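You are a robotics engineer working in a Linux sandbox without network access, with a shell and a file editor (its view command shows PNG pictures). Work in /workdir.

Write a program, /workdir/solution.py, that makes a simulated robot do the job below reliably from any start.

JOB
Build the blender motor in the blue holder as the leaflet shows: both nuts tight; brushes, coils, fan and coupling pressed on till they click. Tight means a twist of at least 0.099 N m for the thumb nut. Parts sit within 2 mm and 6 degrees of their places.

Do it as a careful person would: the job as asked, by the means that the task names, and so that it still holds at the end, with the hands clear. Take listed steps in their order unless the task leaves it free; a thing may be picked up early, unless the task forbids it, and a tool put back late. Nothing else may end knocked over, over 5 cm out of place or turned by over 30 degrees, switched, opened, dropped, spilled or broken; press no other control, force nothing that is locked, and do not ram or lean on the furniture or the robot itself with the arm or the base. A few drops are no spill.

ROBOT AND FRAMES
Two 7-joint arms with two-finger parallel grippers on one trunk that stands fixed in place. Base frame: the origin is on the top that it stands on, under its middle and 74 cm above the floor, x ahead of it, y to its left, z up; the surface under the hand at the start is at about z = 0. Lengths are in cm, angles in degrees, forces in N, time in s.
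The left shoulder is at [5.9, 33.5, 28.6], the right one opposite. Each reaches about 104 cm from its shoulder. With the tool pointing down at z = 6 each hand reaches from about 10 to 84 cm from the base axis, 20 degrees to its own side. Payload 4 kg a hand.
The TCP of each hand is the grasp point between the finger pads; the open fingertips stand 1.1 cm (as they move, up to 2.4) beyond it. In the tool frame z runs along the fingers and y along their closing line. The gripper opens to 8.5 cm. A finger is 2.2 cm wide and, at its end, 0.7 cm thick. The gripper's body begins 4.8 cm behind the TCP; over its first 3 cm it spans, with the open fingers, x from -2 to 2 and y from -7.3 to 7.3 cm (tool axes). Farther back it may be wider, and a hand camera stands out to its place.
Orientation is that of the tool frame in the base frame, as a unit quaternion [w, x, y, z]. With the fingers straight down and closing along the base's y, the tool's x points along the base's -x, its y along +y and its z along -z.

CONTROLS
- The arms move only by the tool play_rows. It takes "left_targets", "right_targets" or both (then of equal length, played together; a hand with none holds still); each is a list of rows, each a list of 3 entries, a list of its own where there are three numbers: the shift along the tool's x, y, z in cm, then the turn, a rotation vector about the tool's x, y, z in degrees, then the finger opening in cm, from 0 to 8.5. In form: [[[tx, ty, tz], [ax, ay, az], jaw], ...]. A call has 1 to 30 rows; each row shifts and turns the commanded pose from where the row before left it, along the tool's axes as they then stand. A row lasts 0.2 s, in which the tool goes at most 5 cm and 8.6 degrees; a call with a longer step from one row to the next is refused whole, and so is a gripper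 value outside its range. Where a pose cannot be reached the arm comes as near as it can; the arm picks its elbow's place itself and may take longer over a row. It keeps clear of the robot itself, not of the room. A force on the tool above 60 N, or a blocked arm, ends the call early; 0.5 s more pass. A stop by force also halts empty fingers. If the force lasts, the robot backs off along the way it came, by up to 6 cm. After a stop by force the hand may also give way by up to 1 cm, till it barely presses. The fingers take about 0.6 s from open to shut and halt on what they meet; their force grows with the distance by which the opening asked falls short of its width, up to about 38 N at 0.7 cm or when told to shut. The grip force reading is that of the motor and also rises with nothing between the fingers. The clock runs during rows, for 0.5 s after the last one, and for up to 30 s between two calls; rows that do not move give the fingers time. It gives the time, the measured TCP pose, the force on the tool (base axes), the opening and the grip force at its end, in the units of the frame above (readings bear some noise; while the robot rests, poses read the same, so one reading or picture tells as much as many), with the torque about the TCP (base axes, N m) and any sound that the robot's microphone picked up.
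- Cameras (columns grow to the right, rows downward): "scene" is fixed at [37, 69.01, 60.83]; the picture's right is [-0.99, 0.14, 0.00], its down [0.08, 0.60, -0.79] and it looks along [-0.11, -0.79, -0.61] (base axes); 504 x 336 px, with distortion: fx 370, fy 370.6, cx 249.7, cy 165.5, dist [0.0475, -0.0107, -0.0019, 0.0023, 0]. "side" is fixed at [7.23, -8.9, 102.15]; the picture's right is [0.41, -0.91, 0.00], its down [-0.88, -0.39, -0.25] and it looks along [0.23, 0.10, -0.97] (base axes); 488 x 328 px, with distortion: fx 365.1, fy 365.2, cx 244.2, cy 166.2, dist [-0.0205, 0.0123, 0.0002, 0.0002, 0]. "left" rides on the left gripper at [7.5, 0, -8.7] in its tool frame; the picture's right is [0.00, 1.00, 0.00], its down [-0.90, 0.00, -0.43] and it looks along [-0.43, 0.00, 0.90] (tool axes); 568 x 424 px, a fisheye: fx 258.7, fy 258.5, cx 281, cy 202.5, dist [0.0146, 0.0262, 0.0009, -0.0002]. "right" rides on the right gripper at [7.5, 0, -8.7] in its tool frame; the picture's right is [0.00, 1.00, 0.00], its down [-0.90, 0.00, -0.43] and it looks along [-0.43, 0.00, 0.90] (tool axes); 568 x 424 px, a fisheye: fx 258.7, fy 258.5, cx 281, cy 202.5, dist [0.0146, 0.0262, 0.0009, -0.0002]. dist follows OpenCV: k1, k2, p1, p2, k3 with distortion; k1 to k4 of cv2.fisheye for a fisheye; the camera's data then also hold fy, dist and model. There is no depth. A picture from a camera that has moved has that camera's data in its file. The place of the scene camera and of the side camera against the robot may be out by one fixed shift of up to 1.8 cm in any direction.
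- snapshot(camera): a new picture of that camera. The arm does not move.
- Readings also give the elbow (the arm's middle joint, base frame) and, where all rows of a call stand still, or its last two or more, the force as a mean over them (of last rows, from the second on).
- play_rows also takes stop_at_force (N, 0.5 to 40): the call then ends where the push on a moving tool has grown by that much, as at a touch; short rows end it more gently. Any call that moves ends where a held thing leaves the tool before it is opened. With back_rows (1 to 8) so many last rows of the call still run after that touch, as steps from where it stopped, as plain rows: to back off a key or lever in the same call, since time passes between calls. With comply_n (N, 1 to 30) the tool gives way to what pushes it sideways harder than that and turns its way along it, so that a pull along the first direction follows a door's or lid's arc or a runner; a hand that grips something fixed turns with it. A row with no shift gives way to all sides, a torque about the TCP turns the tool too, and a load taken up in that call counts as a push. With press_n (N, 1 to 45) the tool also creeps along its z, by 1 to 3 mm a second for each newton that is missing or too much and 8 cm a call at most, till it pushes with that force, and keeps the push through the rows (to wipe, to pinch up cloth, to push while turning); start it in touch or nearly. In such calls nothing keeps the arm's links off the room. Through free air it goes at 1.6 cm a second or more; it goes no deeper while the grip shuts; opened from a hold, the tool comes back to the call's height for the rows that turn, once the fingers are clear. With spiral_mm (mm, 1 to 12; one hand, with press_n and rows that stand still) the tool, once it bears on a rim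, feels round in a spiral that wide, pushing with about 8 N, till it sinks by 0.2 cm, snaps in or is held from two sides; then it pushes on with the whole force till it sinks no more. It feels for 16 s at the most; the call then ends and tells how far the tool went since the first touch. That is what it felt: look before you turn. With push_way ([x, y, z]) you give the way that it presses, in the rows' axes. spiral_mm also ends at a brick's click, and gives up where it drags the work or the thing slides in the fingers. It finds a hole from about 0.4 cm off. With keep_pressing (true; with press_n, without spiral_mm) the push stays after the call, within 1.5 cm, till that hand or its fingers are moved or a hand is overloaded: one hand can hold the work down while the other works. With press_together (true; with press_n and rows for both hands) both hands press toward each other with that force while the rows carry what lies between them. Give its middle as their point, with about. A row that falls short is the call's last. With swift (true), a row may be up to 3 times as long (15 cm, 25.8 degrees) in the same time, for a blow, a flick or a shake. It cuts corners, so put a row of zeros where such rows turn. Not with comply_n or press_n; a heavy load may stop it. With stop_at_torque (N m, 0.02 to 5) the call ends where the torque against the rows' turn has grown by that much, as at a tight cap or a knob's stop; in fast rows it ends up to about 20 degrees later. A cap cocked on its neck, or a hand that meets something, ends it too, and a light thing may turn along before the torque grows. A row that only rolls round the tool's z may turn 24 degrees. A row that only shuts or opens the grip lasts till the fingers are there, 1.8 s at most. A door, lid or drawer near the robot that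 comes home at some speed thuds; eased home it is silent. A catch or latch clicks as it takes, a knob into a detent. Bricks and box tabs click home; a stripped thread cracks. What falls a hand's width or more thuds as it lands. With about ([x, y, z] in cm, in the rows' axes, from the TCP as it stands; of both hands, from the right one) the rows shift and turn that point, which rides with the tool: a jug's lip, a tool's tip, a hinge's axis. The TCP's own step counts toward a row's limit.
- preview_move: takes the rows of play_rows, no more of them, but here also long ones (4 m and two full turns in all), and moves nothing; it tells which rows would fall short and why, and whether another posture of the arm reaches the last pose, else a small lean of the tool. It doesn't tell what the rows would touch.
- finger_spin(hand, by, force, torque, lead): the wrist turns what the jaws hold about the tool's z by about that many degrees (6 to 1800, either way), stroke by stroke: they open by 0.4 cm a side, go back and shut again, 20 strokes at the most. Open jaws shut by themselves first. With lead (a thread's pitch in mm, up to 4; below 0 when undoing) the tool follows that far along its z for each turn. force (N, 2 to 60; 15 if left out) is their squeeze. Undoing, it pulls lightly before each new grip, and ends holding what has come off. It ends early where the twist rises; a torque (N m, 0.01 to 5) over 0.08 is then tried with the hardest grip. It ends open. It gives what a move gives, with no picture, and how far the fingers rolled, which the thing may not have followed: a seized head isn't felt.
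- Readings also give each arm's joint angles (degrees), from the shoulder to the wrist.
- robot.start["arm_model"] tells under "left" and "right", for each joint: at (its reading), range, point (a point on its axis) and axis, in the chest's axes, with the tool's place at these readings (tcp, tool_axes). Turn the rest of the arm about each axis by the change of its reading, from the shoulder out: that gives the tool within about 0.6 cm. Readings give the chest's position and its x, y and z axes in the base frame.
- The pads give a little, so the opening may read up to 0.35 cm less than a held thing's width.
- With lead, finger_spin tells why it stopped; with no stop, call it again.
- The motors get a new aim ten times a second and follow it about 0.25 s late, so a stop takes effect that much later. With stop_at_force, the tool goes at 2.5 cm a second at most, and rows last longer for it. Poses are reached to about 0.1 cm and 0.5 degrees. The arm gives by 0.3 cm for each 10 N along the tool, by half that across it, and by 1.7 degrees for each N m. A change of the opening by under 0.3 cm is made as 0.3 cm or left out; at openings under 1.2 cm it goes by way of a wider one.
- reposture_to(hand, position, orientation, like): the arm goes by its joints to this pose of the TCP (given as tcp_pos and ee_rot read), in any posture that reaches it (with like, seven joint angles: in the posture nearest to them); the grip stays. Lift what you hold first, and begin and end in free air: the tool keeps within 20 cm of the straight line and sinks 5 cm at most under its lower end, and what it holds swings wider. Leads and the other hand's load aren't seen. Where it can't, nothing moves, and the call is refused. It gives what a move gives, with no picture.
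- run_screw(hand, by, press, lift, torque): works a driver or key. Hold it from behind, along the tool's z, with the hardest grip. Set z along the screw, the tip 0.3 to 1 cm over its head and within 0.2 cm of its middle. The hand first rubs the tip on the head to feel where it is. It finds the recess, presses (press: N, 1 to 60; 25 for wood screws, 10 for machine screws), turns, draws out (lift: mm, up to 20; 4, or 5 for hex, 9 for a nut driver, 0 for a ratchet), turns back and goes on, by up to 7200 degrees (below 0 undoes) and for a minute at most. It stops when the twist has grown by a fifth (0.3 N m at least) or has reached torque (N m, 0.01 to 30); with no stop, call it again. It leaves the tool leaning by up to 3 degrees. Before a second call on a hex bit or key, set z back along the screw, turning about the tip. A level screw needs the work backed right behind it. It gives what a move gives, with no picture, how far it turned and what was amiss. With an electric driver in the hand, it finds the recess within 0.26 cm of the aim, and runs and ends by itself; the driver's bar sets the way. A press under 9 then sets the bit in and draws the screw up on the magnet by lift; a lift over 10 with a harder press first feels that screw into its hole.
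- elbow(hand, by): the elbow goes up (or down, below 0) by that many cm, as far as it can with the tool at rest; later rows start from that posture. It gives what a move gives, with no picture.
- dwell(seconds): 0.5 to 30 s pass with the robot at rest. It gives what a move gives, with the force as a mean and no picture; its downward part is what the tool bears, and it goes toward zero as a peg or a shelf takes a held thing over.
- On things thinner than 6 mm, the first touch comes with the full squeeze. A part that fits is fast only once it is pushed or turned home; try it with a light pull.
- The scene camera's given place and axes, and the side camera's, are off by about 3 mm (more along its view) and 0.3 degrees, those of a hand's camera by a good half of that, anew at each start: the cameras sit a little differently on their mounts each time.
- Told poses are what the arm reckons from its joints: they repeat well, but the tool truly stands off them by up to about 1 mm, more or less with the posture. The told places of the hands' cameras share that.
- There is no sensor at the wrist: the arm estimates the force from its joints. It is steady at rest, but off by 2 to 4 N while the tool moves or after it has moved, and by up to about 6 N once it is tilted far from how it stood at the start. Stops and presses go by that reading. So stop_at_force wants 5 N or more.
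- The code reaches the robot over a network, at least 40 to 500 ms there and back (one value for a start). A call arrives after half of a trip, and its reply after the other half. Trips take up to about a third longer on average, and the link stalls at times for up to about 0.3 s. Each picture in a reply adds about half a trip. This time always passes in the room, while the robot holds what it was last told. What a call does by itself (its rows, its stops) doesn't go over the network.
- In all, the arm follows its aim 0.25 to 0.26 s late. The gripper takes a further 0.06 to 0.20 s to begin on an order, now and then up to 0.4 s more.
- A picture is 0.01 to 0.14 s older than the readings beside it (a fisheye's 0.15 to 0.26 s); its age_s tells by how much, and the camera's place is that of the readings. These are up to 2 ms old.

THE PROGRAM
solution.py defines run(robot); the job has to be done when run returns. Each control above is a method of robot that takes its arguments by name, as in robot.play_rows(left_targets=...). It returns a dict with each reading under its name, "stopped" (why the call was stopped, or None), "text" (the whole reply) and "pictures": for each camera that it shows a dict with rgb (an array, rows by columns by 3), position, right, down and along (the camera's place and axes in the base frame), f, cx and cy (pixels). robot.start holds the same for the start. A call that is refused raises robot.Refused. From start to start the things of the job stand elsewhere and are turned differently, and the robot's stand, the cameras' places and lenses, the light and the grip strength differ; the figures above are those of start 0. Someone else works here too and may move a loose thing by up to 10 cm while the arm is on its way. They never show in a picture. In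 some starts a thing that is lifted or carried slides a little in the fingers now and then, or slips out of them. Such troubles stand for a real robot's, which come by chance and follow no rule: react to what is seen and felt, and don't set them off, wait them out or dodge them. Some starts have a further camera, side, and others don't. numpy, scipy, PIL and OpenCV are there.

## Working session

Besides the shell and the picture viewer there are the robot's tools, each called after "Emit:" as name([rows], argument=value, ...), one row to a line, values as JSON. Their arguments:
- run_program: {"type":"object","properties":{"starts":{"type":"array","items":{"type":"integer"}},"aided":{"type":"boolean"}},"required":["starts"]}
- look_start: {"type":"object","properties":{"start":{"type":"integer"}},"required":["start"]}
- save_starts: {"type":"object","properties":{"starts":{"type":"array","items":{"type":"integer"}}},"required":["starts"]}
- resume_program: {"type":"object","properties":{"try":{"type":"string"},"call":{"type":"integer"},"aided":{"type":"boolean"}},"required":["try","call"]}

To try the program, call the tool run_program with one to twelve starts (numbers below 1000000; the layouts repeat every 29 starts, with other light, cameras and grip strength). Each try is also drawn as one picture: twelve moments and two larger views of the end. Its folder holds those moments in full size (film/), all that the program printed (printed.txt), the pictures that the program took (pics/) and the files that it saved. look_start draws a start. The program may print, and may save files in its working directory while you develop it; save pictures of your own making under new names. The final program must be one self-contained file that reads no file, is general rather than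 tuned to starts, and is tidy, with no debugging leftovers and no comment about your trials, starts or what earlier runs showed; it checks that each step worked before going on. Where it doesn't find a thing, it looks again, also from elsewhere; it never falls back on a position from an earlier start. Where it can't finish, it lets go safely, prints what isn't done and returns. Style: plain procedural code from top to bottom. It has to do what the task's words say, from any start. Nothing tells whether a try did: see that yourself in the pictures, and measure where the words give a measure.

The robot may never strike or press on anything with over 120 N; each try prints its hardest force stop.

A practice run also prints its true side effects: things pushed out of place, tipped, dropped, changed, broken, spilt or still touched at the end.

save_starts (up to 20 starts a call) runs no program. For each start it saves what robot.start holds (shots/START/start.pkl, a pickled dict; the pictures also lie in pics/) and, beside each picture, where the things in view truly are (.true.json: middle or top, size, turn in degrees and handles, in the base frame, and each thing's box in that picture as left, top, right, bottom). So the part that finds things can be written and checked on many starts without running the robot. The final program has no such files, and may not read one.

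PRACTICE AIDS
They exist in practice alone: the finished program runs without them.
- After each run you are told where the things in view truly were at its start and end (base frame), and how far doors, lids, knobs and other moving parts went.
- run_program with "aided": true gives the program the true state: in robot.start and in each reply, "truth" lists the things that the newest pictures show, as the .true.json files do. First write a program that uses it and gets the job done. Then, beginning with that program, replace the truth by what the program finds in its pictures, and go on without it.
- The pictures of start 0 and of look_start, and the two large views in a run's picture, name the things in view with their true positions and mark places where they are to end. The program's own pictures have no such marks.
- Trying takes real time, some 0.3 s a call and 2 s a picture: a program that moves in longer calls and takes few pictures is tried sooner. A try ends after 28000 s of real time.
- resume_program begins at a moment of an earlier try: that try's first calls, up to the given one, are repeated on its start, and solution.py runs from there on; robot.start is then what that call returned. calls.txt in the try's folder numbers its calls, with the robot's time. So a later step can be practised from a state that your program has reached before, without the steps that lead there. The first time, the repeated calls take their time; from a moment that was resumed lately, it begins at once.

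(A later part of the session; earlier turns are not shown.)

```bash
cd /workdir/dev; cat m9_job.py
```

```text
# ---------------------------------------------------------------- handling parts

PROBES = [(0, 0), (0.1, 0), (-0.1, 0), (0, 0.1), (0, -0.1), (0.2, 0), (-0.2, 0)]       # where round its aim a hole is felt for
STROKE = 70         # how far the fingers turn a nut at a time; the shaft leaves room for no more
TWIST = 0.14        # N m, to which a nut is tightened


def check_grip(hand, view):
    """Measures how the part sits in the fingers, and follows it if it has slid down in them."""
    part, axes = world['held'][hand], view['tool'][:3, :3]
    pose = view['tool'] @ part['in hand']
    lower, quality = fit(part['shape'], pose, [view], [0.03, 0.03, 0.3, 1, 1, 0.3], standing(), 14)
    moved = np.diff([project(view, apply(where, part['shape']['middle'])) for where in (pose, lower)], axis=0)
    log('slid?', (lower - pose)[:3, 3], moved, quality)  #dbg
    if quality > SEEN and (pose - lower)[2, 3] > 0.1 and np.linalg.norm(moved) > 1.6:
        pose = lower
    pose, quality = fit(part['shape'], pose, [view], [0.05, 0.015, 0.015, 0.3, 1.0, 0.3], standing(), 5, axes)
    log_grip(hand, view, pose, quality)  #dbg
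    if quality > SEEN:
        part['in hand'], part['pose'] = inverse(view['tool']) @ pose, pose


def take(part, plan):
    """Picks a part up."""
    hand, (width, wide), hold = plan['hand'], plan['widths'], plan['twin'] @ plan['hold']
    set_jaw(hand, wide)
    travel(hand, approach(part['pose'] @ hold))
    glide(hand, part['pose'] @ hold @ shift(z=1.5 - BACK_OFF))
    views = two_views(hand)
    if not refit(part, views, usual_slack(part)):
        forget(part)
        raise Trouble('the %s is not where it was' % part['kind'])
    if not all_in_place(views, part):
        raise Trouble('something near the %s has moved' % part['kind'])
    glide(hand, part['pose'] @ hold @ shift(z=-3))
    reached = glide(hand, part['pose'] @ hold, stop_at_force=8)
    if reached:
        refit(part, views + [look(hand)], np.array(usual_slack(part)) / 2, 4)
        set_jaw(hand, 0)
    if not (reached and width - 0.5 < opening(hand) < width + 0.2):
        set_jaw(hand, wide)
        draw_back(hand, -tool(hand)[:3, 2], BACK_OFF)
        forget(part)
        raise Trouble('the fingers did not get hold of the %s' % part['kind'])
    part['pose'] = part['pose'] @ plan['twin']
    part['in hand'], part['width'], part['wide'], world['held'][hand] = inverse(tool(hand)) @ part['pose'], width, wide, part
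    draw_back(hand, Z, 1.5)
    check_grip(hand, look(hand))


def bring(hand, goal, host=None, short=0.0):
    """Lowers the held part to a goal, or to so much short of it. If the goal lies in a host, it follows where that is seen."""
    part, origin = world['held'][hand], host or {'pose': frame()}
    place = inverse(origin['pose']) @ goal

    def tool_at(height, aside=0 * Z):
        return frame(aside + height * Z) @ origin['pose'] @ place @ inverse(part['in hand'])

    mouth = next((height for height in np.arange(12, 0, -0.2) if clearance({**part, 'pose': shift(z=height) @ goal}, standing(), 0.2) < 0.15), 0) + 0.4
    tolerance = max(0.15, (mouth - short - 0.6) / 4) if host else 0.8
    # A brush comes in from the outside, so that it does not land on the commutator.
    outward = 0.4 * unit((goal - origin['pose'])[:3, 3] * [1, 1, 0]) * (host is not None and part['kind'] == 'brush')
    travel(hand, [tool_at(max(mouth + 2, 14 - goal[2, 3]) if host else 4, outward), tool_at(0)])
    for count in (1, 3, len(PROBES)):
        glide(hand, tool_at(mouth + 0.9, outward))
        views = two_views(hand)
        check_grip(hand, views[-1])
        if host and not refit(host, views, [0.15, 0.15, 0, 0, 0, 0.5]):
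            raise Trouble('the %s is not where it was' % host['kind'])
        glide(hand, tool_at(mouth, outward), stop_at_force=6)
        for along, across in PROBES[:count]:
            aside = along * np.cross(tool(hand)[:3, 1], Z) + across * tool(hand)[:3, 1]
            if count > 1 or outward.any():
                glide(hand, tool_at(mouth, aside), stop_at_force=6)
            glide(hand, tool_at(short, aside), 0.5, stop_at_force=5)
            left = (part['pose'] - origin['pose'] @ place)[2, 3] - short
            log_truth(part)  #dbg
            log('left', (part['pose'] - origin['pose'] @ place)[:3, 3] - short * Z, 'mouth', mouth, along, across)  #dbg
            if left < tolerance:
                return
            glide(hand, tool_at(mouth, aside), 1.0)
    raise Trouble('the %s did not go in' % part['kind'])


def press_home(hand, part, forces):
    """Presses straight down, harder and harder, till the part clicks."""
    start = world['aim'][hand]
    for force in forces:
        if not world['clicked']:
            now = tool(hand)
            back = ((start - now)[:3, 3] * [1, 1, 0]) @ now[:3, :3], rotation_between(now, start)
            play(hand, [back] + still(5), press_n=force, push_way=(-now[2, :3]).tolist())
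            log_truth(part)  #dbg
    world['aim'][hand] = tool(hand)
    part['fast'] = world['clicked'] or part['kind'] not in CLICKING


def let_go(hand, expected, rise=0.0):
    """Opens the fingers, draws back and sees where the part has come to rest. Its height is known but for the rise."""
    part, world['held'][hand] = world['held'][hand], None
    log_truth(part)  #dbg
    set_jaw(hand, part['wide'] - 0.1)
    part['pose'] = expected
    draw_back(hand, -tool(hand)[:3, 2], 4)
    see_again(hand, part, rise)


def see_again(hand, part, rise):
    views = two_views(hand)
    if not refit(part, views, [0.08, 0.08, rise, 0, 0, 3] if rise else usual_slack(part)):
        forget(part)
    log_truth(part)  #dbg
    all_in_place(views, part)


def set_down(hand, goal):
    """Leaves the held part on the mat, or the rotor in its stand."""
    in_stand = world['held'][hand]['kind'] == 'rotor' and goal[2, 2] > 0.9
    bring(hand, goal, world['stand'] if in_stand else None, 0.04)
    let_go(hand, goal)


def put_aside(hand):
    """Sets down what a hand is left holding: upright if that can be done, else lying."""
    part = world['held'][hand]
    hold, widths = inverse(part['in hand']), (part['width'], part['wide'])
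    draw_back(hand, Z, 1.5)
    for attitude in ATTITUDES:
        places = np.array(upright_places(part) if attitude[2, 2] > 0.9 else free_places(part, attitude)).reshape(-1, 1, 4, 4)
        places, _ = reachable((places @ twins(part['kind'])).reshape(-1, 4, 4), hold, 65)
        _, goal, _ = best_stance(hand, places, [(hold, 1)], widths, standing(), np.inf)
        if goal is not None:
            return set_down(hand, goal)
    raise Trouble('there is no room for the %s' % part['kind'])


def reach_over(part, tips, width, sweep=0):
    """Takes a hand over a part in the motor, its fingertips to the handiest of some poses that count from the part's foot."""
    def tool_at(tip):
        return frame(part['pose'][:3, 3], world['holder']['pose'][:3, :3]) @ tip @ shift(z=fingertips(width)) @ DOWN

    def route(tip):
        return approach(tool_at(tip)) + [tool_at(tip) @ turn(Z, yaw) for yaw in (sweep, 0, -sweep)]

    hand, tip = min(product(HANDS, tips), key=lambda option: best_posture(option[0], route(option[1]))[0]
                    + 50 * (not hand_fits(tool_at(option[1]), (width, width), standing(part))))
    set_jaw(hand, width)
    travel(hand, route(tip))
    glide(hand, tool_at(tip) @ shift(z=-3.5))
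    if not refit(part, two_views(hand), [0.1, 0.1, 0.1, 0, 0, 0]):
        forget(part)
        raise Trouble('the %s is not where it was' % part['kind'])
    if not glide(hand, tool_at(tip), stop_at_force=7):
        draw_back(hand, Z, 4)
        raise Trouble('the fingers met something over the %s' % part['kind'])
    return hand


def push_home(part):
    """Presses a part home with the fingertips."""
    over = shift(z=part['shape']['skin'][:, 2].max() + 0.4)
    if part['kind'] == 'brush':
        # The plate rocks under one brush alone. So there is a finger on each, and the one on this brush is a little lower.
        side = np.sign(apply(inverse(world['holder']['pose']), middle(part))[1])
        hand = reach_over(part, [over @ shift(y=-side * SLOT) @ turn(X, -side * 2.5) @ turn(Z, yaw) for yaw in (0, 180)], 3.1)
    else:
        hand = reach_over(part, [over @ turn(Z, yaw) for yaw in range(0, 360, 90)], 1.3 if part['kind'] in ('fan', 'bearing') else 0)
    world['clicked'] = False
    press_home(hand, part, (10, 20, 27, 33, 39, 45) if part['kind'] in CLICKING else (8,))
    part['pushes'] = part.get('pushes', 0) + 1
    draw_back(hand, Z, 3)
    see_again(hand, part, 0.2)


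def tighten(nut):
    """Screws a nut down, stroke by stroke, till the twist has twice running been reached."""
    seat = (world['holder']['pose'] - nut['pose'])[2, 3] + 9.0
    hand = reach_over(nut, [shift(z=max(seat + 0.9, 0.4)) @ turn(Z, yaw) for yaw in (0, 180)], 2.1, STROKE / 2)
    middle_of_stroke, stops = world['aim'][hand], 0
    for stroke in range(45):
        world['aim'][hand] = tool(hand)
        glide(hand, middle_of_stroke @ turn(Z, -STROKE / 2))
        reply = act('finger_spin', hand=hand, by=STROKE, force=38, torque=TWIST - 0.03 * (stops < 2), lead=0.8)
        log_truth(nut)  #dbg
        stops = stops + 1 if 'twist' in str(reply['stopped']) else 0
        if stops == 4:
            break
    for k in range(3):  #dbg
        world['aim'][hand] = tool(hand); glide(hand, middle_of_stroke @ turn(Z, -STROKE / 2)); set_jaw(hand, 0); glide(hand, middle_of_stroke @ turn(Z, STROKE / 2)); set_jaw(hand, 2.1); log_truth(nut)  #dbg
    nut['fast'], world['aim'][hand] = stops == 4, tool(hand)
    glide(hand, middle_of_stroke)
    draw_back(hand, Z, 3)
    nut['pose'] = shift(z=seat) @ nut['pose']
    see_again(hand, nut, 0.2)


# ---------------------------------------------------------------- the job

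def shift_part(part):
    """Moves a part to where it is easier to take. Returns whether there is a way."""
    plan = plan_regrip(part)
    if plan:
        take(part, plan)
        set_down(plan['hand'], plan['goal'])
    return bool(plan)


def fit_part(part, place, short):
    """Takes an upright part to its place in the motor. Returns whether there is a way."""
    kind, holder = part['kind'], world['holder']
    above = shift(z=0 if kind in CLICKING else short)
    plan = plan_move(part, holder['pose'] @ above @ place @ twins(kind), [0], 33)
    if plan:
        hand, place = plan['hand'], inverse(holder['pose'] @ above) @ plan['goal']
        take(part, plan)
        world['clicked'], part['fast'], part['pushes'] = False, kind not in CLICKING + ('nut', 'bearing'), 0
        bring(hand, holder['pose'] @ above @ place, holder, short - above[2, 3])
        if kind in CLICKING and kind != 'brush':
            press_home(hand, part, (12, 18, 24, 30))
            log('pressed', (part['pose'] - holder['pose'] @ place)[:3, 3], part['fast'])  #dbg
        let_go(hand, holder['pose'] @ shift(z=0 if part['fast'] else short) @ place, 0.2)
    return bool(plan)


def in_the_way(part, *but):
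    """The loose parts that lie on this part, or in the holder."""
    return [other for other in loose(part, *but) if np.linalg.norm((middle(other) - middle(world['holder']))[:2]) < 5
            or (separation(other, part) < 0.15 and middle(other)[2] > middle(part)[2])]


def occupant(kind, place):
    """The part of this kind that stands at a place in the motor or just over it, or None."""
    for part in standing():
        x, y, z = (inverse(world['holder']['pose'] @ place) @ part['pose'])[:3, 3]
        if part['kind'] == kind and part['pose'][2, 2] > 0.94 and np.hypot(x, y) < 0.4 and -0.5 < z < 1.1:
            return part
    return None


def fetch(kind, place, short, *but):
    """Does the next thing that brings a loose part of this kind nearer to a place in the motor."""
    if not any(part['kind'] == kind for part in loose(*but)):
        search_bench()
    parts, goal = [part for part in loose(*but) if part['kind'] == kind], world['holder']['pose'] @ place
    if not parts:
        raise Trouble('no %s was found' % kind)
    part = min(parts, key=lambda part: distance(part['pose'], goal) - 100 * part['pose'][2, 2])
    neighbours = sorted(loose(part, *but), key=lambda other: separation(other, part))[:3]
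    if not (any(shift_part(other) for other in in_the_way(part, *but)) or (part['pose'][2, 2] > 0.94 and fit_part(part, place, short))
            or shift_part(part) or any(shift_part(other) for other in neighbours)):
        raise Trouble('there is no way to take the %s' % kind)


def advance(kind, place, short):
    """Does the next thing that a step of the leaflet needs. Returns whether the step is done."""
    for hand in HANDS:
        if world['held'][hand] is not None:
            put_aside(hand)
    search_near()
    goal, part = world['holder']['pose'] @ place, occupant(kind, place)
    other = occupant(kind, turn(Z, 180) @ place) if kind == 'brush' else None
    if part is None:
        fetch(kind, place, short, other)
    elif (part['pose'] - goal)[2, 3] < 0.3 and (part.get('fast') or part.get('pushes', 0) > 1):
        part['pose'] = frame(goal[:3, 3], part['pose'][:3, :3])
        part['place'] = inverse(world['holder']['pose']) @ part['pose']
        return True
    elif kind == 'nut':
        tighten(part)
    elif kind == 'brush' and other is None:
        fetch(kind, turn(Z, 180) @ place, short, part)
    elif kind in CLICKING + ('bearing',) and part.get('pushes', 0) < 2:
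        push_home(part)
    else:
        fetch(kind, place, short, other)
    return False


def build_step(kind, position, short):
    """Fits one part, and tries again if something goes wrong. Returns whether it worked."""
    for attempt in range(25):
        log('=== step', kind, attempt, 'call', CALLS[0]); save(kind, position)  #dbg
        try:
            if advance(kind, shift(*position), short):
                return True
        except Trouble as trouble:
            log('TROUBLE', trouble)  #dbg
    return False


def begin(robot):
    """Raises the hands and finds the things on the bench."""
    world.update(robot=robot, reading=robot.start, things=[new_thing('trunk', frame())], lost=[], clicked=False,
                 held=dict.fromkeys(HANDS), jaw=dict.fromkeys(HANDS, 8.5))
    world['aim'] = {hand: tool(hand) for hand in HANDS}
    world['mount'] = {hand: inverse(tool(hand)) @ camera_pose(robot.start['pictures'][hand]) for hand in HANDS}
    for hand in HANDS:
        glide(hand, raised(hand, tool(hand), 42), 4.0)
    views = survey(STATIONS[0])
    calibrate('left', views[:len(STATIONS[0])])
    calibrate('right', views[len(STATIONS[0]):])
    find_fixtures(views)
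    search_near()
    follow_up(views)
    search_bench()


def run(robot):
    begin(robot)
    steps = list(STEPS)
    while steps and build_step(*steps[0]):
        steps.pop(0)
    for hand in HANDS:
        with suppress(Trouble):
            if world['held'][hand] is not None:
                put_aside(hand)
            park(hand)
    print('Not fitted: ' + ', '.join(step[0] for step in steps) if steps else 'The motor is built.')
```

```bash
cd /workdir/dev; cat m1_geom.py m2_shapes.py m3_parts.py
```

```text
"""Builds the blender motor in the blue holder, in the order of the leaflet.

Lengths are in cm, angles in degrees, poses are 4 x 4 matrices in the base frame.
"""
from collections import Counter
from contextlib import suppress
from functools import lru_cache
from itertools import product

import cv2
import numpy as np
from scipy.ndimage import maximum_filter, maximum_filter1d, minimum_filter
from scipy.spatial.transform import Rotation

# ---------------------------------------------------------------- poses and cameras

X, Y, Z = np.eye(3)


def frame(position=(0, 0, 0), axes=np.eye(3)):
    pose = np.eye(4)
    pose[:3, :3], pose[:3, 3] = axes, position
    return pose


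def turn(axis, degrees):
    return frame(axes=Rotation.from_rotvec(np.radians(degrees) * np.asarray(axis, float)).as_matrix())


def shift(x=0.0, y=0.0, z=0.0):
    return frame((x, y, z))


def inverse(pose):
    return frame(-pose[:3, :3].T @ pose[:3, 3], pose[:3, :3].T)


def apply(pose, points):
    return np.asarray(points) @ pose[:3, :3].T + pose[:3, 3]


def unit(vectors):
    return vectors / (np.linalg.norm(vectors, axis=-1, keepdims=True) + 1e-12)


def wrap(degrees, period=360):
    return (degrees + period / 2) % period - period / 2


def heading(vector):
    return np.degrees(np.arctan2(vector[1], vector[0]))


def angle(a, b):
    return np.degrees(np.arccos(np.clip(a @ b, -1, 1)))


def rotation_between(a, b):
    """The rotation vector, in degrees and in a's axes, that turns pose a into pose b."""
    return np.degrees(Rotation.from_matrix(a[:3, :3].T @ b[:3, :3]).as_rotvec())


def distance(a, b):
    return np.linalg.norm(a[:3, 3] - b[:3, 3])


def camera_pose(picture):
    axes = np.array([picture['right'], picture['down'], picture['along']], float).T
    return frame(picture['position'], Rotation.from_matrix(axes).as_matrix())


def project(view, points):
    """Pixels of base-frame points in a hand camera's picture."""
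    local = apply(inverse(view['pose']), points)
    off_axis = np.hypot(local[..., 0], local[..., 1]) + 1e-9
    t = np.minimum(np.arctan2(off_axis, local[..., 2]), 1.6)
    k = view['dist']
    scale = t * np.polyval([k[3], k[2], k[1], k[0], 1], t ** 2) / off_axis
    return local[..., :2] * scale[..., None] * view['focal'] + view['centre']


def rays(view, pixels):
    """The base-frame directions in which pixels look."""
    local, t, k = (pixels - view['centre']) / view['focal'], np.linspace(0, 1.6, 200), view['dist']
    radius = np.linalg.norm(local, axis=-1, keepdims=True)
    t = np.interp(radius, t * np.polyval([k[3], k[2], k[1], k[0], 1], t ** 2), t)
    return np.concatenate([unit(local) * np.sin(t), np.cos(t)], -1) @ view['pose'][:3, :3].T


def sample(image, pixels):
    """The image's values at fractional pixels."""
    flat = pixels.reshape(-1, 2).astype(np.float32)
    grid = np.concatenate([flat, np.zeros((-len(flat) % 256 + 256, 2), np.float32)]).reshape(-1, 256, 2)
    values = cv2.remap(image, grid, None, cv2.INTER_CUBIC, borderMode=cv2.BORDER_REPLICATE)
    return values.reshape((-1,) + image.shape[2:])[:len(flat)].reshape(pixels.shape[:-1] + image.shape[2:])


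# ---------------------------------------------------------------- shapes
# A shape is a set of upright prisms with rounded-rectangle outlines. Prisms of HOLE are cut out of the others.
# A prism that is not sharp only stands in for something rounder: its edges are not looked for in pictures.

HOLE, DARK, BRASS, COPPER, RED, ORANGE, BROWN, IRON, STEEL, WHITE, CREAM, BLUE, SKY, MAT = range(14)


def box(half_x, half_y, bottom, top, material, x=0.0, y=0.0, yaw=0.0, radius=0.0, sharp=True):
    return [[x, y, half_x, half_y, radius, bottom, top, np.radians(yaw), material, sharp]]


def disc(radius, bottom, top, material, x=0.0, y=0.0, sharp=True):
    return box(radius, radius, bottom, top, material, x, y, 0.0, radius, sharp)


def both(prisms):
    """The prisms and their twins half a turn round the z axis."""
    return prisms + [[-p[0], -p[1]] + p[2:] for p in prisms]


def prism_depths(prisms, points):
    """Signed distances of points from each prism."""
    x, y, half_x, half_y, radius, bottom, top, yaw = prisms[:, :8].T
    points = np.asarray(points, np.float32)
    dx, dy = points[..., 0, None] - x, points[..., 1, None] - y
    if yaw.any():
        dx, dy = dx * np.cos(yaw) + dy * np.sin(yaw), dy * np.cos(yaw) - dx * np.sin(yaw)
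    dx, dy = np.abs(dx) - (half_x - radius), np.abs(dy) - (half_y - radius)
    side = np.sqrt(np.maximum(dx, 0) ** 2 + np.maximum(dy, 0) ** 2) + np.minimum(np.maximum(dx, dy), 0) - radius
    dz = np.abs(points[..., 2, None] - (bottom + top) / 2) - (top - bottom) / 2
    return np.sqrt(np.maximum(side, 0) ** 2 + np.maximum(dz, 0) ** 2) + np.minimum(np.maximum(side, dz), 0)


def gap(shape, points):
    """Signed distance of points, in the shape's own frame, from its surface."""
    result = prism_depths(shape['solids'], points).min(-1)
    if len(shape['holes']):
        result = np.maximum(result, -prism_depths(shape['holes'], points).min(-1))
    return result


def material_at(shape, points, slack=0.0):
    """The material at points; where prisms overlap the last one counts."""
    within = prism_depths(shape['solids'], points) < slack
    last = within.shape[-1] - 1 - within[..., ::-1].argmax(-1)
    return np.where(gap(shape, points) < slack, shape['solids'][last, 8], HOLE).astype(int)


def outline(prism, spacing, fewest=6):
    """Points round a prism's outline, their outward normals, and which of them lie on a bend."""
    x, y, half_x, half_y, radius, _, _, yaw = prism[:8]
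    corners = np.array([[1, 1], [-1, 1], [-1, -1], [1, -1], [1, 1]]) * [half_x - radius, half_y - radius]
    points, angles, bends = [], [], []
    for k in range(4):
        count = max(fewest, int(radius * np.pi / 2 / spacing + 0.5)) if radius else 1
        arc = (k + (np.arange(count) + 0.5) / count) * np.pi / 2
        points.append(corners[k] + radius * np.stack([np.cos(arc), np.sin(arc)], 1))
        count_side = int(np.ceil(np.linalg.norm(corners[k + 1] - corners[k]) / spacing - 1e-3))
        side = np.full(count_side, (k + 1) * np.pi / 2)
        along = (np.arange(count_side)[:, None] + 0.5) / max(count_side, 1)
        points.append(corners[k] + along * (corners[k + 1] - corners[k]) + radius * np.stack([np.cos(side), np.sin(side)], 1))
        angles += [arc, side]
        bends += [np.full(count, np.pi / 4 / count if radius else np.pi), np.zeros(count_side)]
    points, angles = np.concatenate(points), np.concatenate(angles) + yaw
    points = apply(shift(x, y) @ turn(Z, np.degrees(yaw)), np.column_stack([points, np.zeros(len(points))]))
    return points, np.stack([np.cos(angles), np.sin(angles), 0 * angles], 1), np.concatenate(bends)


def faces(shape, prism, spacing):
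    """Points spread evenly over the bare faces of one of a shape's prisms: rows of point, normal and material."""
    x, y, half_x, half_y, _, bottom, top, yaw = prism[:8]
    across, along, up = (np.linspace(low, high, 2 * int((high - low) / spacing + 0.6) + 1)[1::2]
                         for low, high in ((-half_x, half_x), (-half_y, half_y), (bottom, top)))
    grid = apply(shift(x, y) @ turn(Z, np.degrees(yaw)), np.stack(np.meshgrid(across, along, [0]), -1).reshape(-1, 3))
    grid = grid[prism_depths(prism[None], grid + Z * (bottom + top) / 2)[:, 0] < 0]
    rim, outward, _ = outline(prism, spacing, 1)
    points = np.concatenate([grid + top * Z, grid + bottom * Z] + [rim + z * Z for z in up])
    normals = np.concatenate([0 * grid + Z, 0 * grid - Z] + [outward] * len(up)) * (-1 if prism[8] == HOLE else 1)
    material = material_at(shape, points - 0.02 * normals)
    keep = (gap(shape, points + 0.02 * normals) > 0) & (material != HOLE) & ((material == prism[8]) | (prism[8] == HOLE))
    return np.column_stack([points, normals, material])[keep]


def make_shape(prisms, spacing=0.12):
    """A shape with points along its edges: rows of point, tangent, normal, and how far off profile it may be seen."""
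    prisms = np.array(prisms, np.float32)
    shape = {'solids': prisms[prisms[:, 8] != HOLE], 'holes': prisms[prisms[:, 8] == HOLE]}
    edges, skin = [], []
    for number, prism in enumerate(prisms.astype(float)):
        points, normals, bends = outline(prism, spacing)
        bottom, top = prism[5:7]
        rounded = bends < 1
        for z in np.unique(prisms[:, 5:7][(prisms[:, 5:7] >= bottom) & (prisms[:, 5:7] <= top)]) if prism[8] == HOLE else (bottom, top):
            rim, out = points[rounded] + z * Z, normals[rounded]
            around = np.stack([material_at(shape, rim + 0.02 * (a * out + b * Z)) for a, b in ((1, 1), (1, -1), (-1, -1), (-1, 1))], 1)
            filled = (around > 0).sum(1)
            seam = (filled > 1) & (filled < 4) & (around.max(1) != np.where(around > 0, around, 99).min(1))
            keep = ((filled == 1) | seam) & bool(prism[9])
            edges.append(np.column_stack([rim, np.cross(Z, out), out, np.tile([1.0, number], (len(rim), 1))])[keep])
            skin.append(rim[filled == 1])
        if prism[8] == HOLE:
            continue
        count = max(1, int((top - bottom) / spacing))
        for z in bottom + (top - bottom) * (np.arange(count) + 0.5) / count:
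            wall = points + z * Z
            bare = (gap(shape, wall + 0.03 * normals) > 0.015) & (gap(shape, wall - 0.03 * normals) < 0)
            keep = bare & (bends > 0) & bool(prism[9])
            edges.append(np.column_stack([wall, np.tile(Z, (len(wall), 1)), normals, np.sin(np.minimum(bends, np.pi / 2)), np.full(len(wall), number)])[keep])
            skin.append(wall[bare & (bends > 0)])
    shape['edges'], shape['skin'] = np.concatenate(edges), np.concatenate(skin)
    shape['faces'] = np.concatenate([faces(shape, prism, 1.5 * spacing) for prism in prisms.astype(float)])
    shape['rims'] = [np.concatenate([outline(prism, 8 * spacing, 3)[0] + z * Z for z in prism[5:7]]) for prism in shape['solids'].astype(float)]
    low, high = shape['skin'].min(0), shape['skin'].max(0)
    shape['middle'], shape['half'] = (low + high) / 2, (high - low) / 2
    shape['reach'] = np.linalg.norm(shape['skin'] - shape['middle'], axis=1).max()
    return shape


STUD = 2.25         # the studs stand this far either side of the motor's axis, along its x
SLOT = 1.85         # the brushes' slots, along its y
SOCKET = 2.15       # the coils' holes, along its y


def bore(radius, x=0.0, y=0.0, bottom=-1.0):
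    return disc(radius, bottom, 20, HOLE, x, y)


def tray(material):
    return box(11.45, 10.88, 0, 1.7, material) + box(10.92, 10.35, 0.4, 9, HOLE)


SHAPES = {
    'holder': make_shape(box(6.12, 3.76, 0, 0.6, STEEL) + box(4.57, 3.77, 0, 1.1, BLUE, radius=0.3)
                         + disc(2.39, 0.7, 1.1, STEEL) + both(disc(0.63, 0.7, 1.1, STEEL, STUD))
                         + disc(1.38, 1.0, 1.65, STEEL, sharp=False) + disc(1.09, 1.1, 9, HOLE, sharp=False)
                         + both(disc(0.24, 1.0, 9.0, IRON, STUD) + disc(0.255, 9.0, 9.75, WHITE, STUD)), 0.15),
    'stand': make_shape(box(10.44, 2.2, 0, 1.9, CREAM, radius=0.25) + bore(0.43, bottom=0.7)
                        + sum((box(0.28, 0.43, 1.2, 9, HOLE, -x) + bore(0.27, x, bottom=1.2) for x in (4.77, 8.75)), []), 0.2),
    'blue tray': make_shape(tray(SKY), 0.4),
    'white tray': make_shape(tray(WHITE), 0.4),
    'leaflet': make_shape(box(21, 14.85, -0.4, 0, CREAM), 0.8),
    'backdrop': make_shape(box(110, 40, 0, 26, WHITE, y=63) + box(110, 35, 0, 42, WHITE, y=68), 3.0),
    'trunk': make_shape(disc(4.8, 0, 4.2, WHITE) + disc(3.0, 4, 12, DARK) + box(9.8, 2.6, 7.4, 10.1, DARK, -1.2, radius=2)
                        + box(6, 2, 10, 45, DARK, -4, radius=2) + disc(5.2, 0, 34, WHITE, 6, 33) + disc(5.2, 0, 34, WHITE, 6, -33), 0.8),
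    'bearing': make_shape(disc(1.05, 0, 0.75, STEEL) + disc(0.9, 0, 0.75, RED) + disc(0.6, 0, 0.75, STEEL) + bore(0.43)),
    'long spacer': make_shape(disc(0.57, 0, 2.0, DARK) + bore(0.28)),
    'short spacer': make_shape(disc(0.56, 0, 1.0, WHITE) + bore(0.28)),
    'stator': make_shape(disc(2.8, 0.8, 3.4, IRON) + both(box(3, 1, -1, 9, HOLE, y=3.31) + bore(0.28, STUD)) + bore(1.51)
                         + both(box(1.15, 0.35, 0, 4.2, COPPER, y=1.92, radius=0.2, sharp=False))),
    'rotor': make_shape(disc(0.4, 0, 9.85, STEEL) + disc(0.29, 9, 12, STEEL) + disc(1.2, 1.6, 5.9, COPPER, sharp=False)
                        + disc(1.43, 2.4, 5.12, IRON) + disc(0.79, 5.9, 7.68, BRASS)),
    'plate': make_shape(disc(2.85, 0, 0.4, BROWN) + bore(0.97) + both(bore(0.28, STUD) + box(0.28, 0.43, -1, 9, HOLE, y=SLOT))),
    'brush': make_shape(box(0.255, 0.4, 0, 0.6, DARK) + box(0.6, 0.8, 0.5, 0.83, DARK) + box(0.6, 0.73, 0.83, 1.58, BRASS)
                        + both(box(0.3, 0.06, 0.9, 1.45, DARK, y=0.78, sharp=False))),
    'bridge': make_shape(both(disc(0.64, 0, 1.9, STEEL, STUD)) + box(STUD, 0.64, 1.4, 1.9, STEEL) + box(0.8, 2.8, 1.4, 1.9, STEEL)
                         + disc(1.6, 1.4, 1.9, STEEL) + disc(1.38, 1.4, 2.3, STEEL, sharp=False) + disc(1.09, 1.9, 9, HOLE, sharp=False)
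                         + bore(0.48) + both(bore(0.28, STUD) + bore(0.27, y=SOCKET))),
    'nut': make_shape(disc(0.45, 0, 0.4, BRASS, sharp=False) + disc(0.66, 0.3, 1.4, BRASS) + bore(0.25)),
    'coil': make_shape(disc(0.25, 0.03, 0.6, DARK) + disc(0.61, 0.49, 0.79, DARK) + disc(0.61, 1.84, 2.08, DARK) + disc(0.6, 0.79, 1.84, COPPER)),
    'fan': make_shape(disc(2.2, 0, 0.1, DARK) + disc(0.68, 0, 1.0, DARK) + bore(0.32)
                      + sum((box(2.2, 0.05, 0, 0.98, DARK, yaw=yaw) for yaw in range(0, 180, 30)), [])),
    'coupling': make_shape(disc(1.0, 0, 1.05, ORANGE) + disc(0.5, 0, 1.83, ORANGE) + disc(0.32, -1, 1.0, HOLE)
                           + sum((box(0.89, 0.11, 0, 1.83, ORANGE, yaw=yaw) for yaw in range(0, 180, 60)), [])),
}

# What stands in each fixture, and where.
CONTENTS = {
    'leaflet': [],
    'blue tray': [(kind, 6.45 * column, 6.15 * row, 0.4)
                  for row, kinds in zip((-1, 0, 1), [('bearing', 'long spacer', 'short spacer')] * 2 + [('nut', 'nut', 'coupling')])
                  for column, kind in zip((-1, 0, 1), kinds)],
    'white tray': [('stator', -5, -4.75, 0.4), ('plate', 5, -4.75, 1.1), ('bridge', -5, 4.75, 0.4), ('fan', 5, 4.75, 0.4)],
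    'stand': [('rotor', 0, 0, 0.7)],
    'holder': [],
}
# The leaflet's steps: each part, its place in the holder's frame, and how far above that it is let go or begins to bind.
STEPS = [('bearing', (0, 0, 1.1), 0.4), ('long spacer', (STUD, 0, 1.1), 0.6), ('long spacer', (-STUD, 0, 1.1), 0.6), ('stator', (0, 0, 2.3), 0),
         ('short spacer', (STUD, 0, 5.7), 0), ('short spacer', (-STUD, 0, 5.7), 0), ('rotor', (0, 0, 0.8), 0), ('plate', (0, 0, 6.7), 0),
         ('brush', (0, SLOT, 6.6), 0.05), ('brush', (0, -SLOT, 6.6), 0.05), ('bridge', (0, 0, 7.1), 0), ('bearing', (0, 0, 9.0), 0.2),
         ('nut', (STUD, 0, 9.0), 0.5), ('nut', (-STUD, 0, 9.0), 0.5), ('coil', (0, SOCKET, 8.5), 0.05), ('coil', (0, -SOCKET, 8.5), 0.05),
         ('fan', (0, 0, 10.88), 0.2), ('coupling', (0, 0, 11.9), 0.75)]
CLICKING = ('brush', 'coil', 'fan', 'coupling')
TWO_FOLD = ('stator', 'plate', 'brush', 'bridge')
EITHER_WAY_UP = ('bearing', 'long spacer', 'short spacer', 'stator', 'plate')
ATTITUDES = [np.eye(4), turn(Y, 90), turn(X, 90), turn(X, 180)]       # the ways in which a part can lie
BULKY = ('trunk', 'leaflet', 'backdrop')
LEANING = shift(z=0.5) @ turn(X, 60) @ shift(y=14.85)       # the leaflet, from the middle of its lower edge

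# The gripper is drawn in the plane in which its fingers move: the shape's x, y, z are the tool's y, z, x.
GRIPPER_AXES = frame(axes=np.array([Y, Z, X]).T)


def fingertips(opening):
    """How far the fingertips stand beyond the TCP."""
    return np.sqrt(5.85 ** 2 - (opening / 2 - 0.5) ** 2) - 3.43


def link(a, b, half_width, half_depth):
    (x, y), span = np.add(a, b) / 2, np.subtract(b, a)
    return box(np.hypot(*span) / 2 + half_width, half_width, -half_depth, half_depth, DARK, x, y, heading(span), half_width)


@lru_cache(None)
def gripper(opening):
    """The shape of the hand at an opening."""
    face, tip = opening / 2, fingertips(opening)
    bend = np.arcsin((face - 0.5) / 5.85)
    elbow = np.array([3.06, -8.4]) + 3.2 * np.array([np.cos(0.6 - bend), np.sin(0.6 - bend)])
    prisms = []
    for side in np.array([[1, 1], [-1, 1]]):
        inner, outer = side * [face + 0.85, tip - 4.45], side * [face + 2.56, tip - 5.1]
        for half, short in ((1.1, 0.3), (0.97, 0.1), (0.78, 0)):
            prisms += box(0.34, 1.75, -half, half, WHITE, side[0] * (face + 0.34), tip - short - 1.75)
        prisms += box(0.32, 2.0, -0.72, 0.72, DARK, side[0] * (face + 1.0), tip - 2.6)
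        prisms += link(inner, outer, 0.65, 1.4) + link(side * [1.27, -7.75], inner, 0.62, 1.95) + link(outer, side * elbow, 0.65, 1.4)
    for half, front, back, low, high in ((3.6, -4.8, -8, -1.6, 1.6), (6.6, -6.5, -9.8, -2, 2), (3.9, -7.8, -14, -3.8, 3.8),
                                         (2.0, -8.3, -12.3, -6.1, 10.1), (4.6, -13.8, -18.5, -4.6, 8.4)):
        prisms += box(half, (front - back) / 2, low, high, DARK, y=(front + back) / 2, radius=0.5)
    return make_shape(prisms, 0.3)


def pads(opening):
    """The finger pads in detail, as the hand's camera sees them: the shape's x, y, z are the tool's z, x, y."""
    prisms, tip = [], fingertips(opening)
    for side in (1, -1):
        rubber, backing, knuckle = (sorted(side * (opening / 2 + np.array(layer))) for layer in ((0, 0.165), (0.165, 0.65), (0.3, 2.5)))
        for layer, material in ((rubber, DARK), (backing, WHITE)):
            prisms += box(1.0, 1.1, *layer, material, tip - 1.0, radius=0.5) + box(1.2, 1.1, *layer, material, tip - 2.54)
        prisms += box(1.5, 1.05, *knuckle, DARK, tip - 5.0, -0.3, sharp=False)
    return make_shape(prisms)
```

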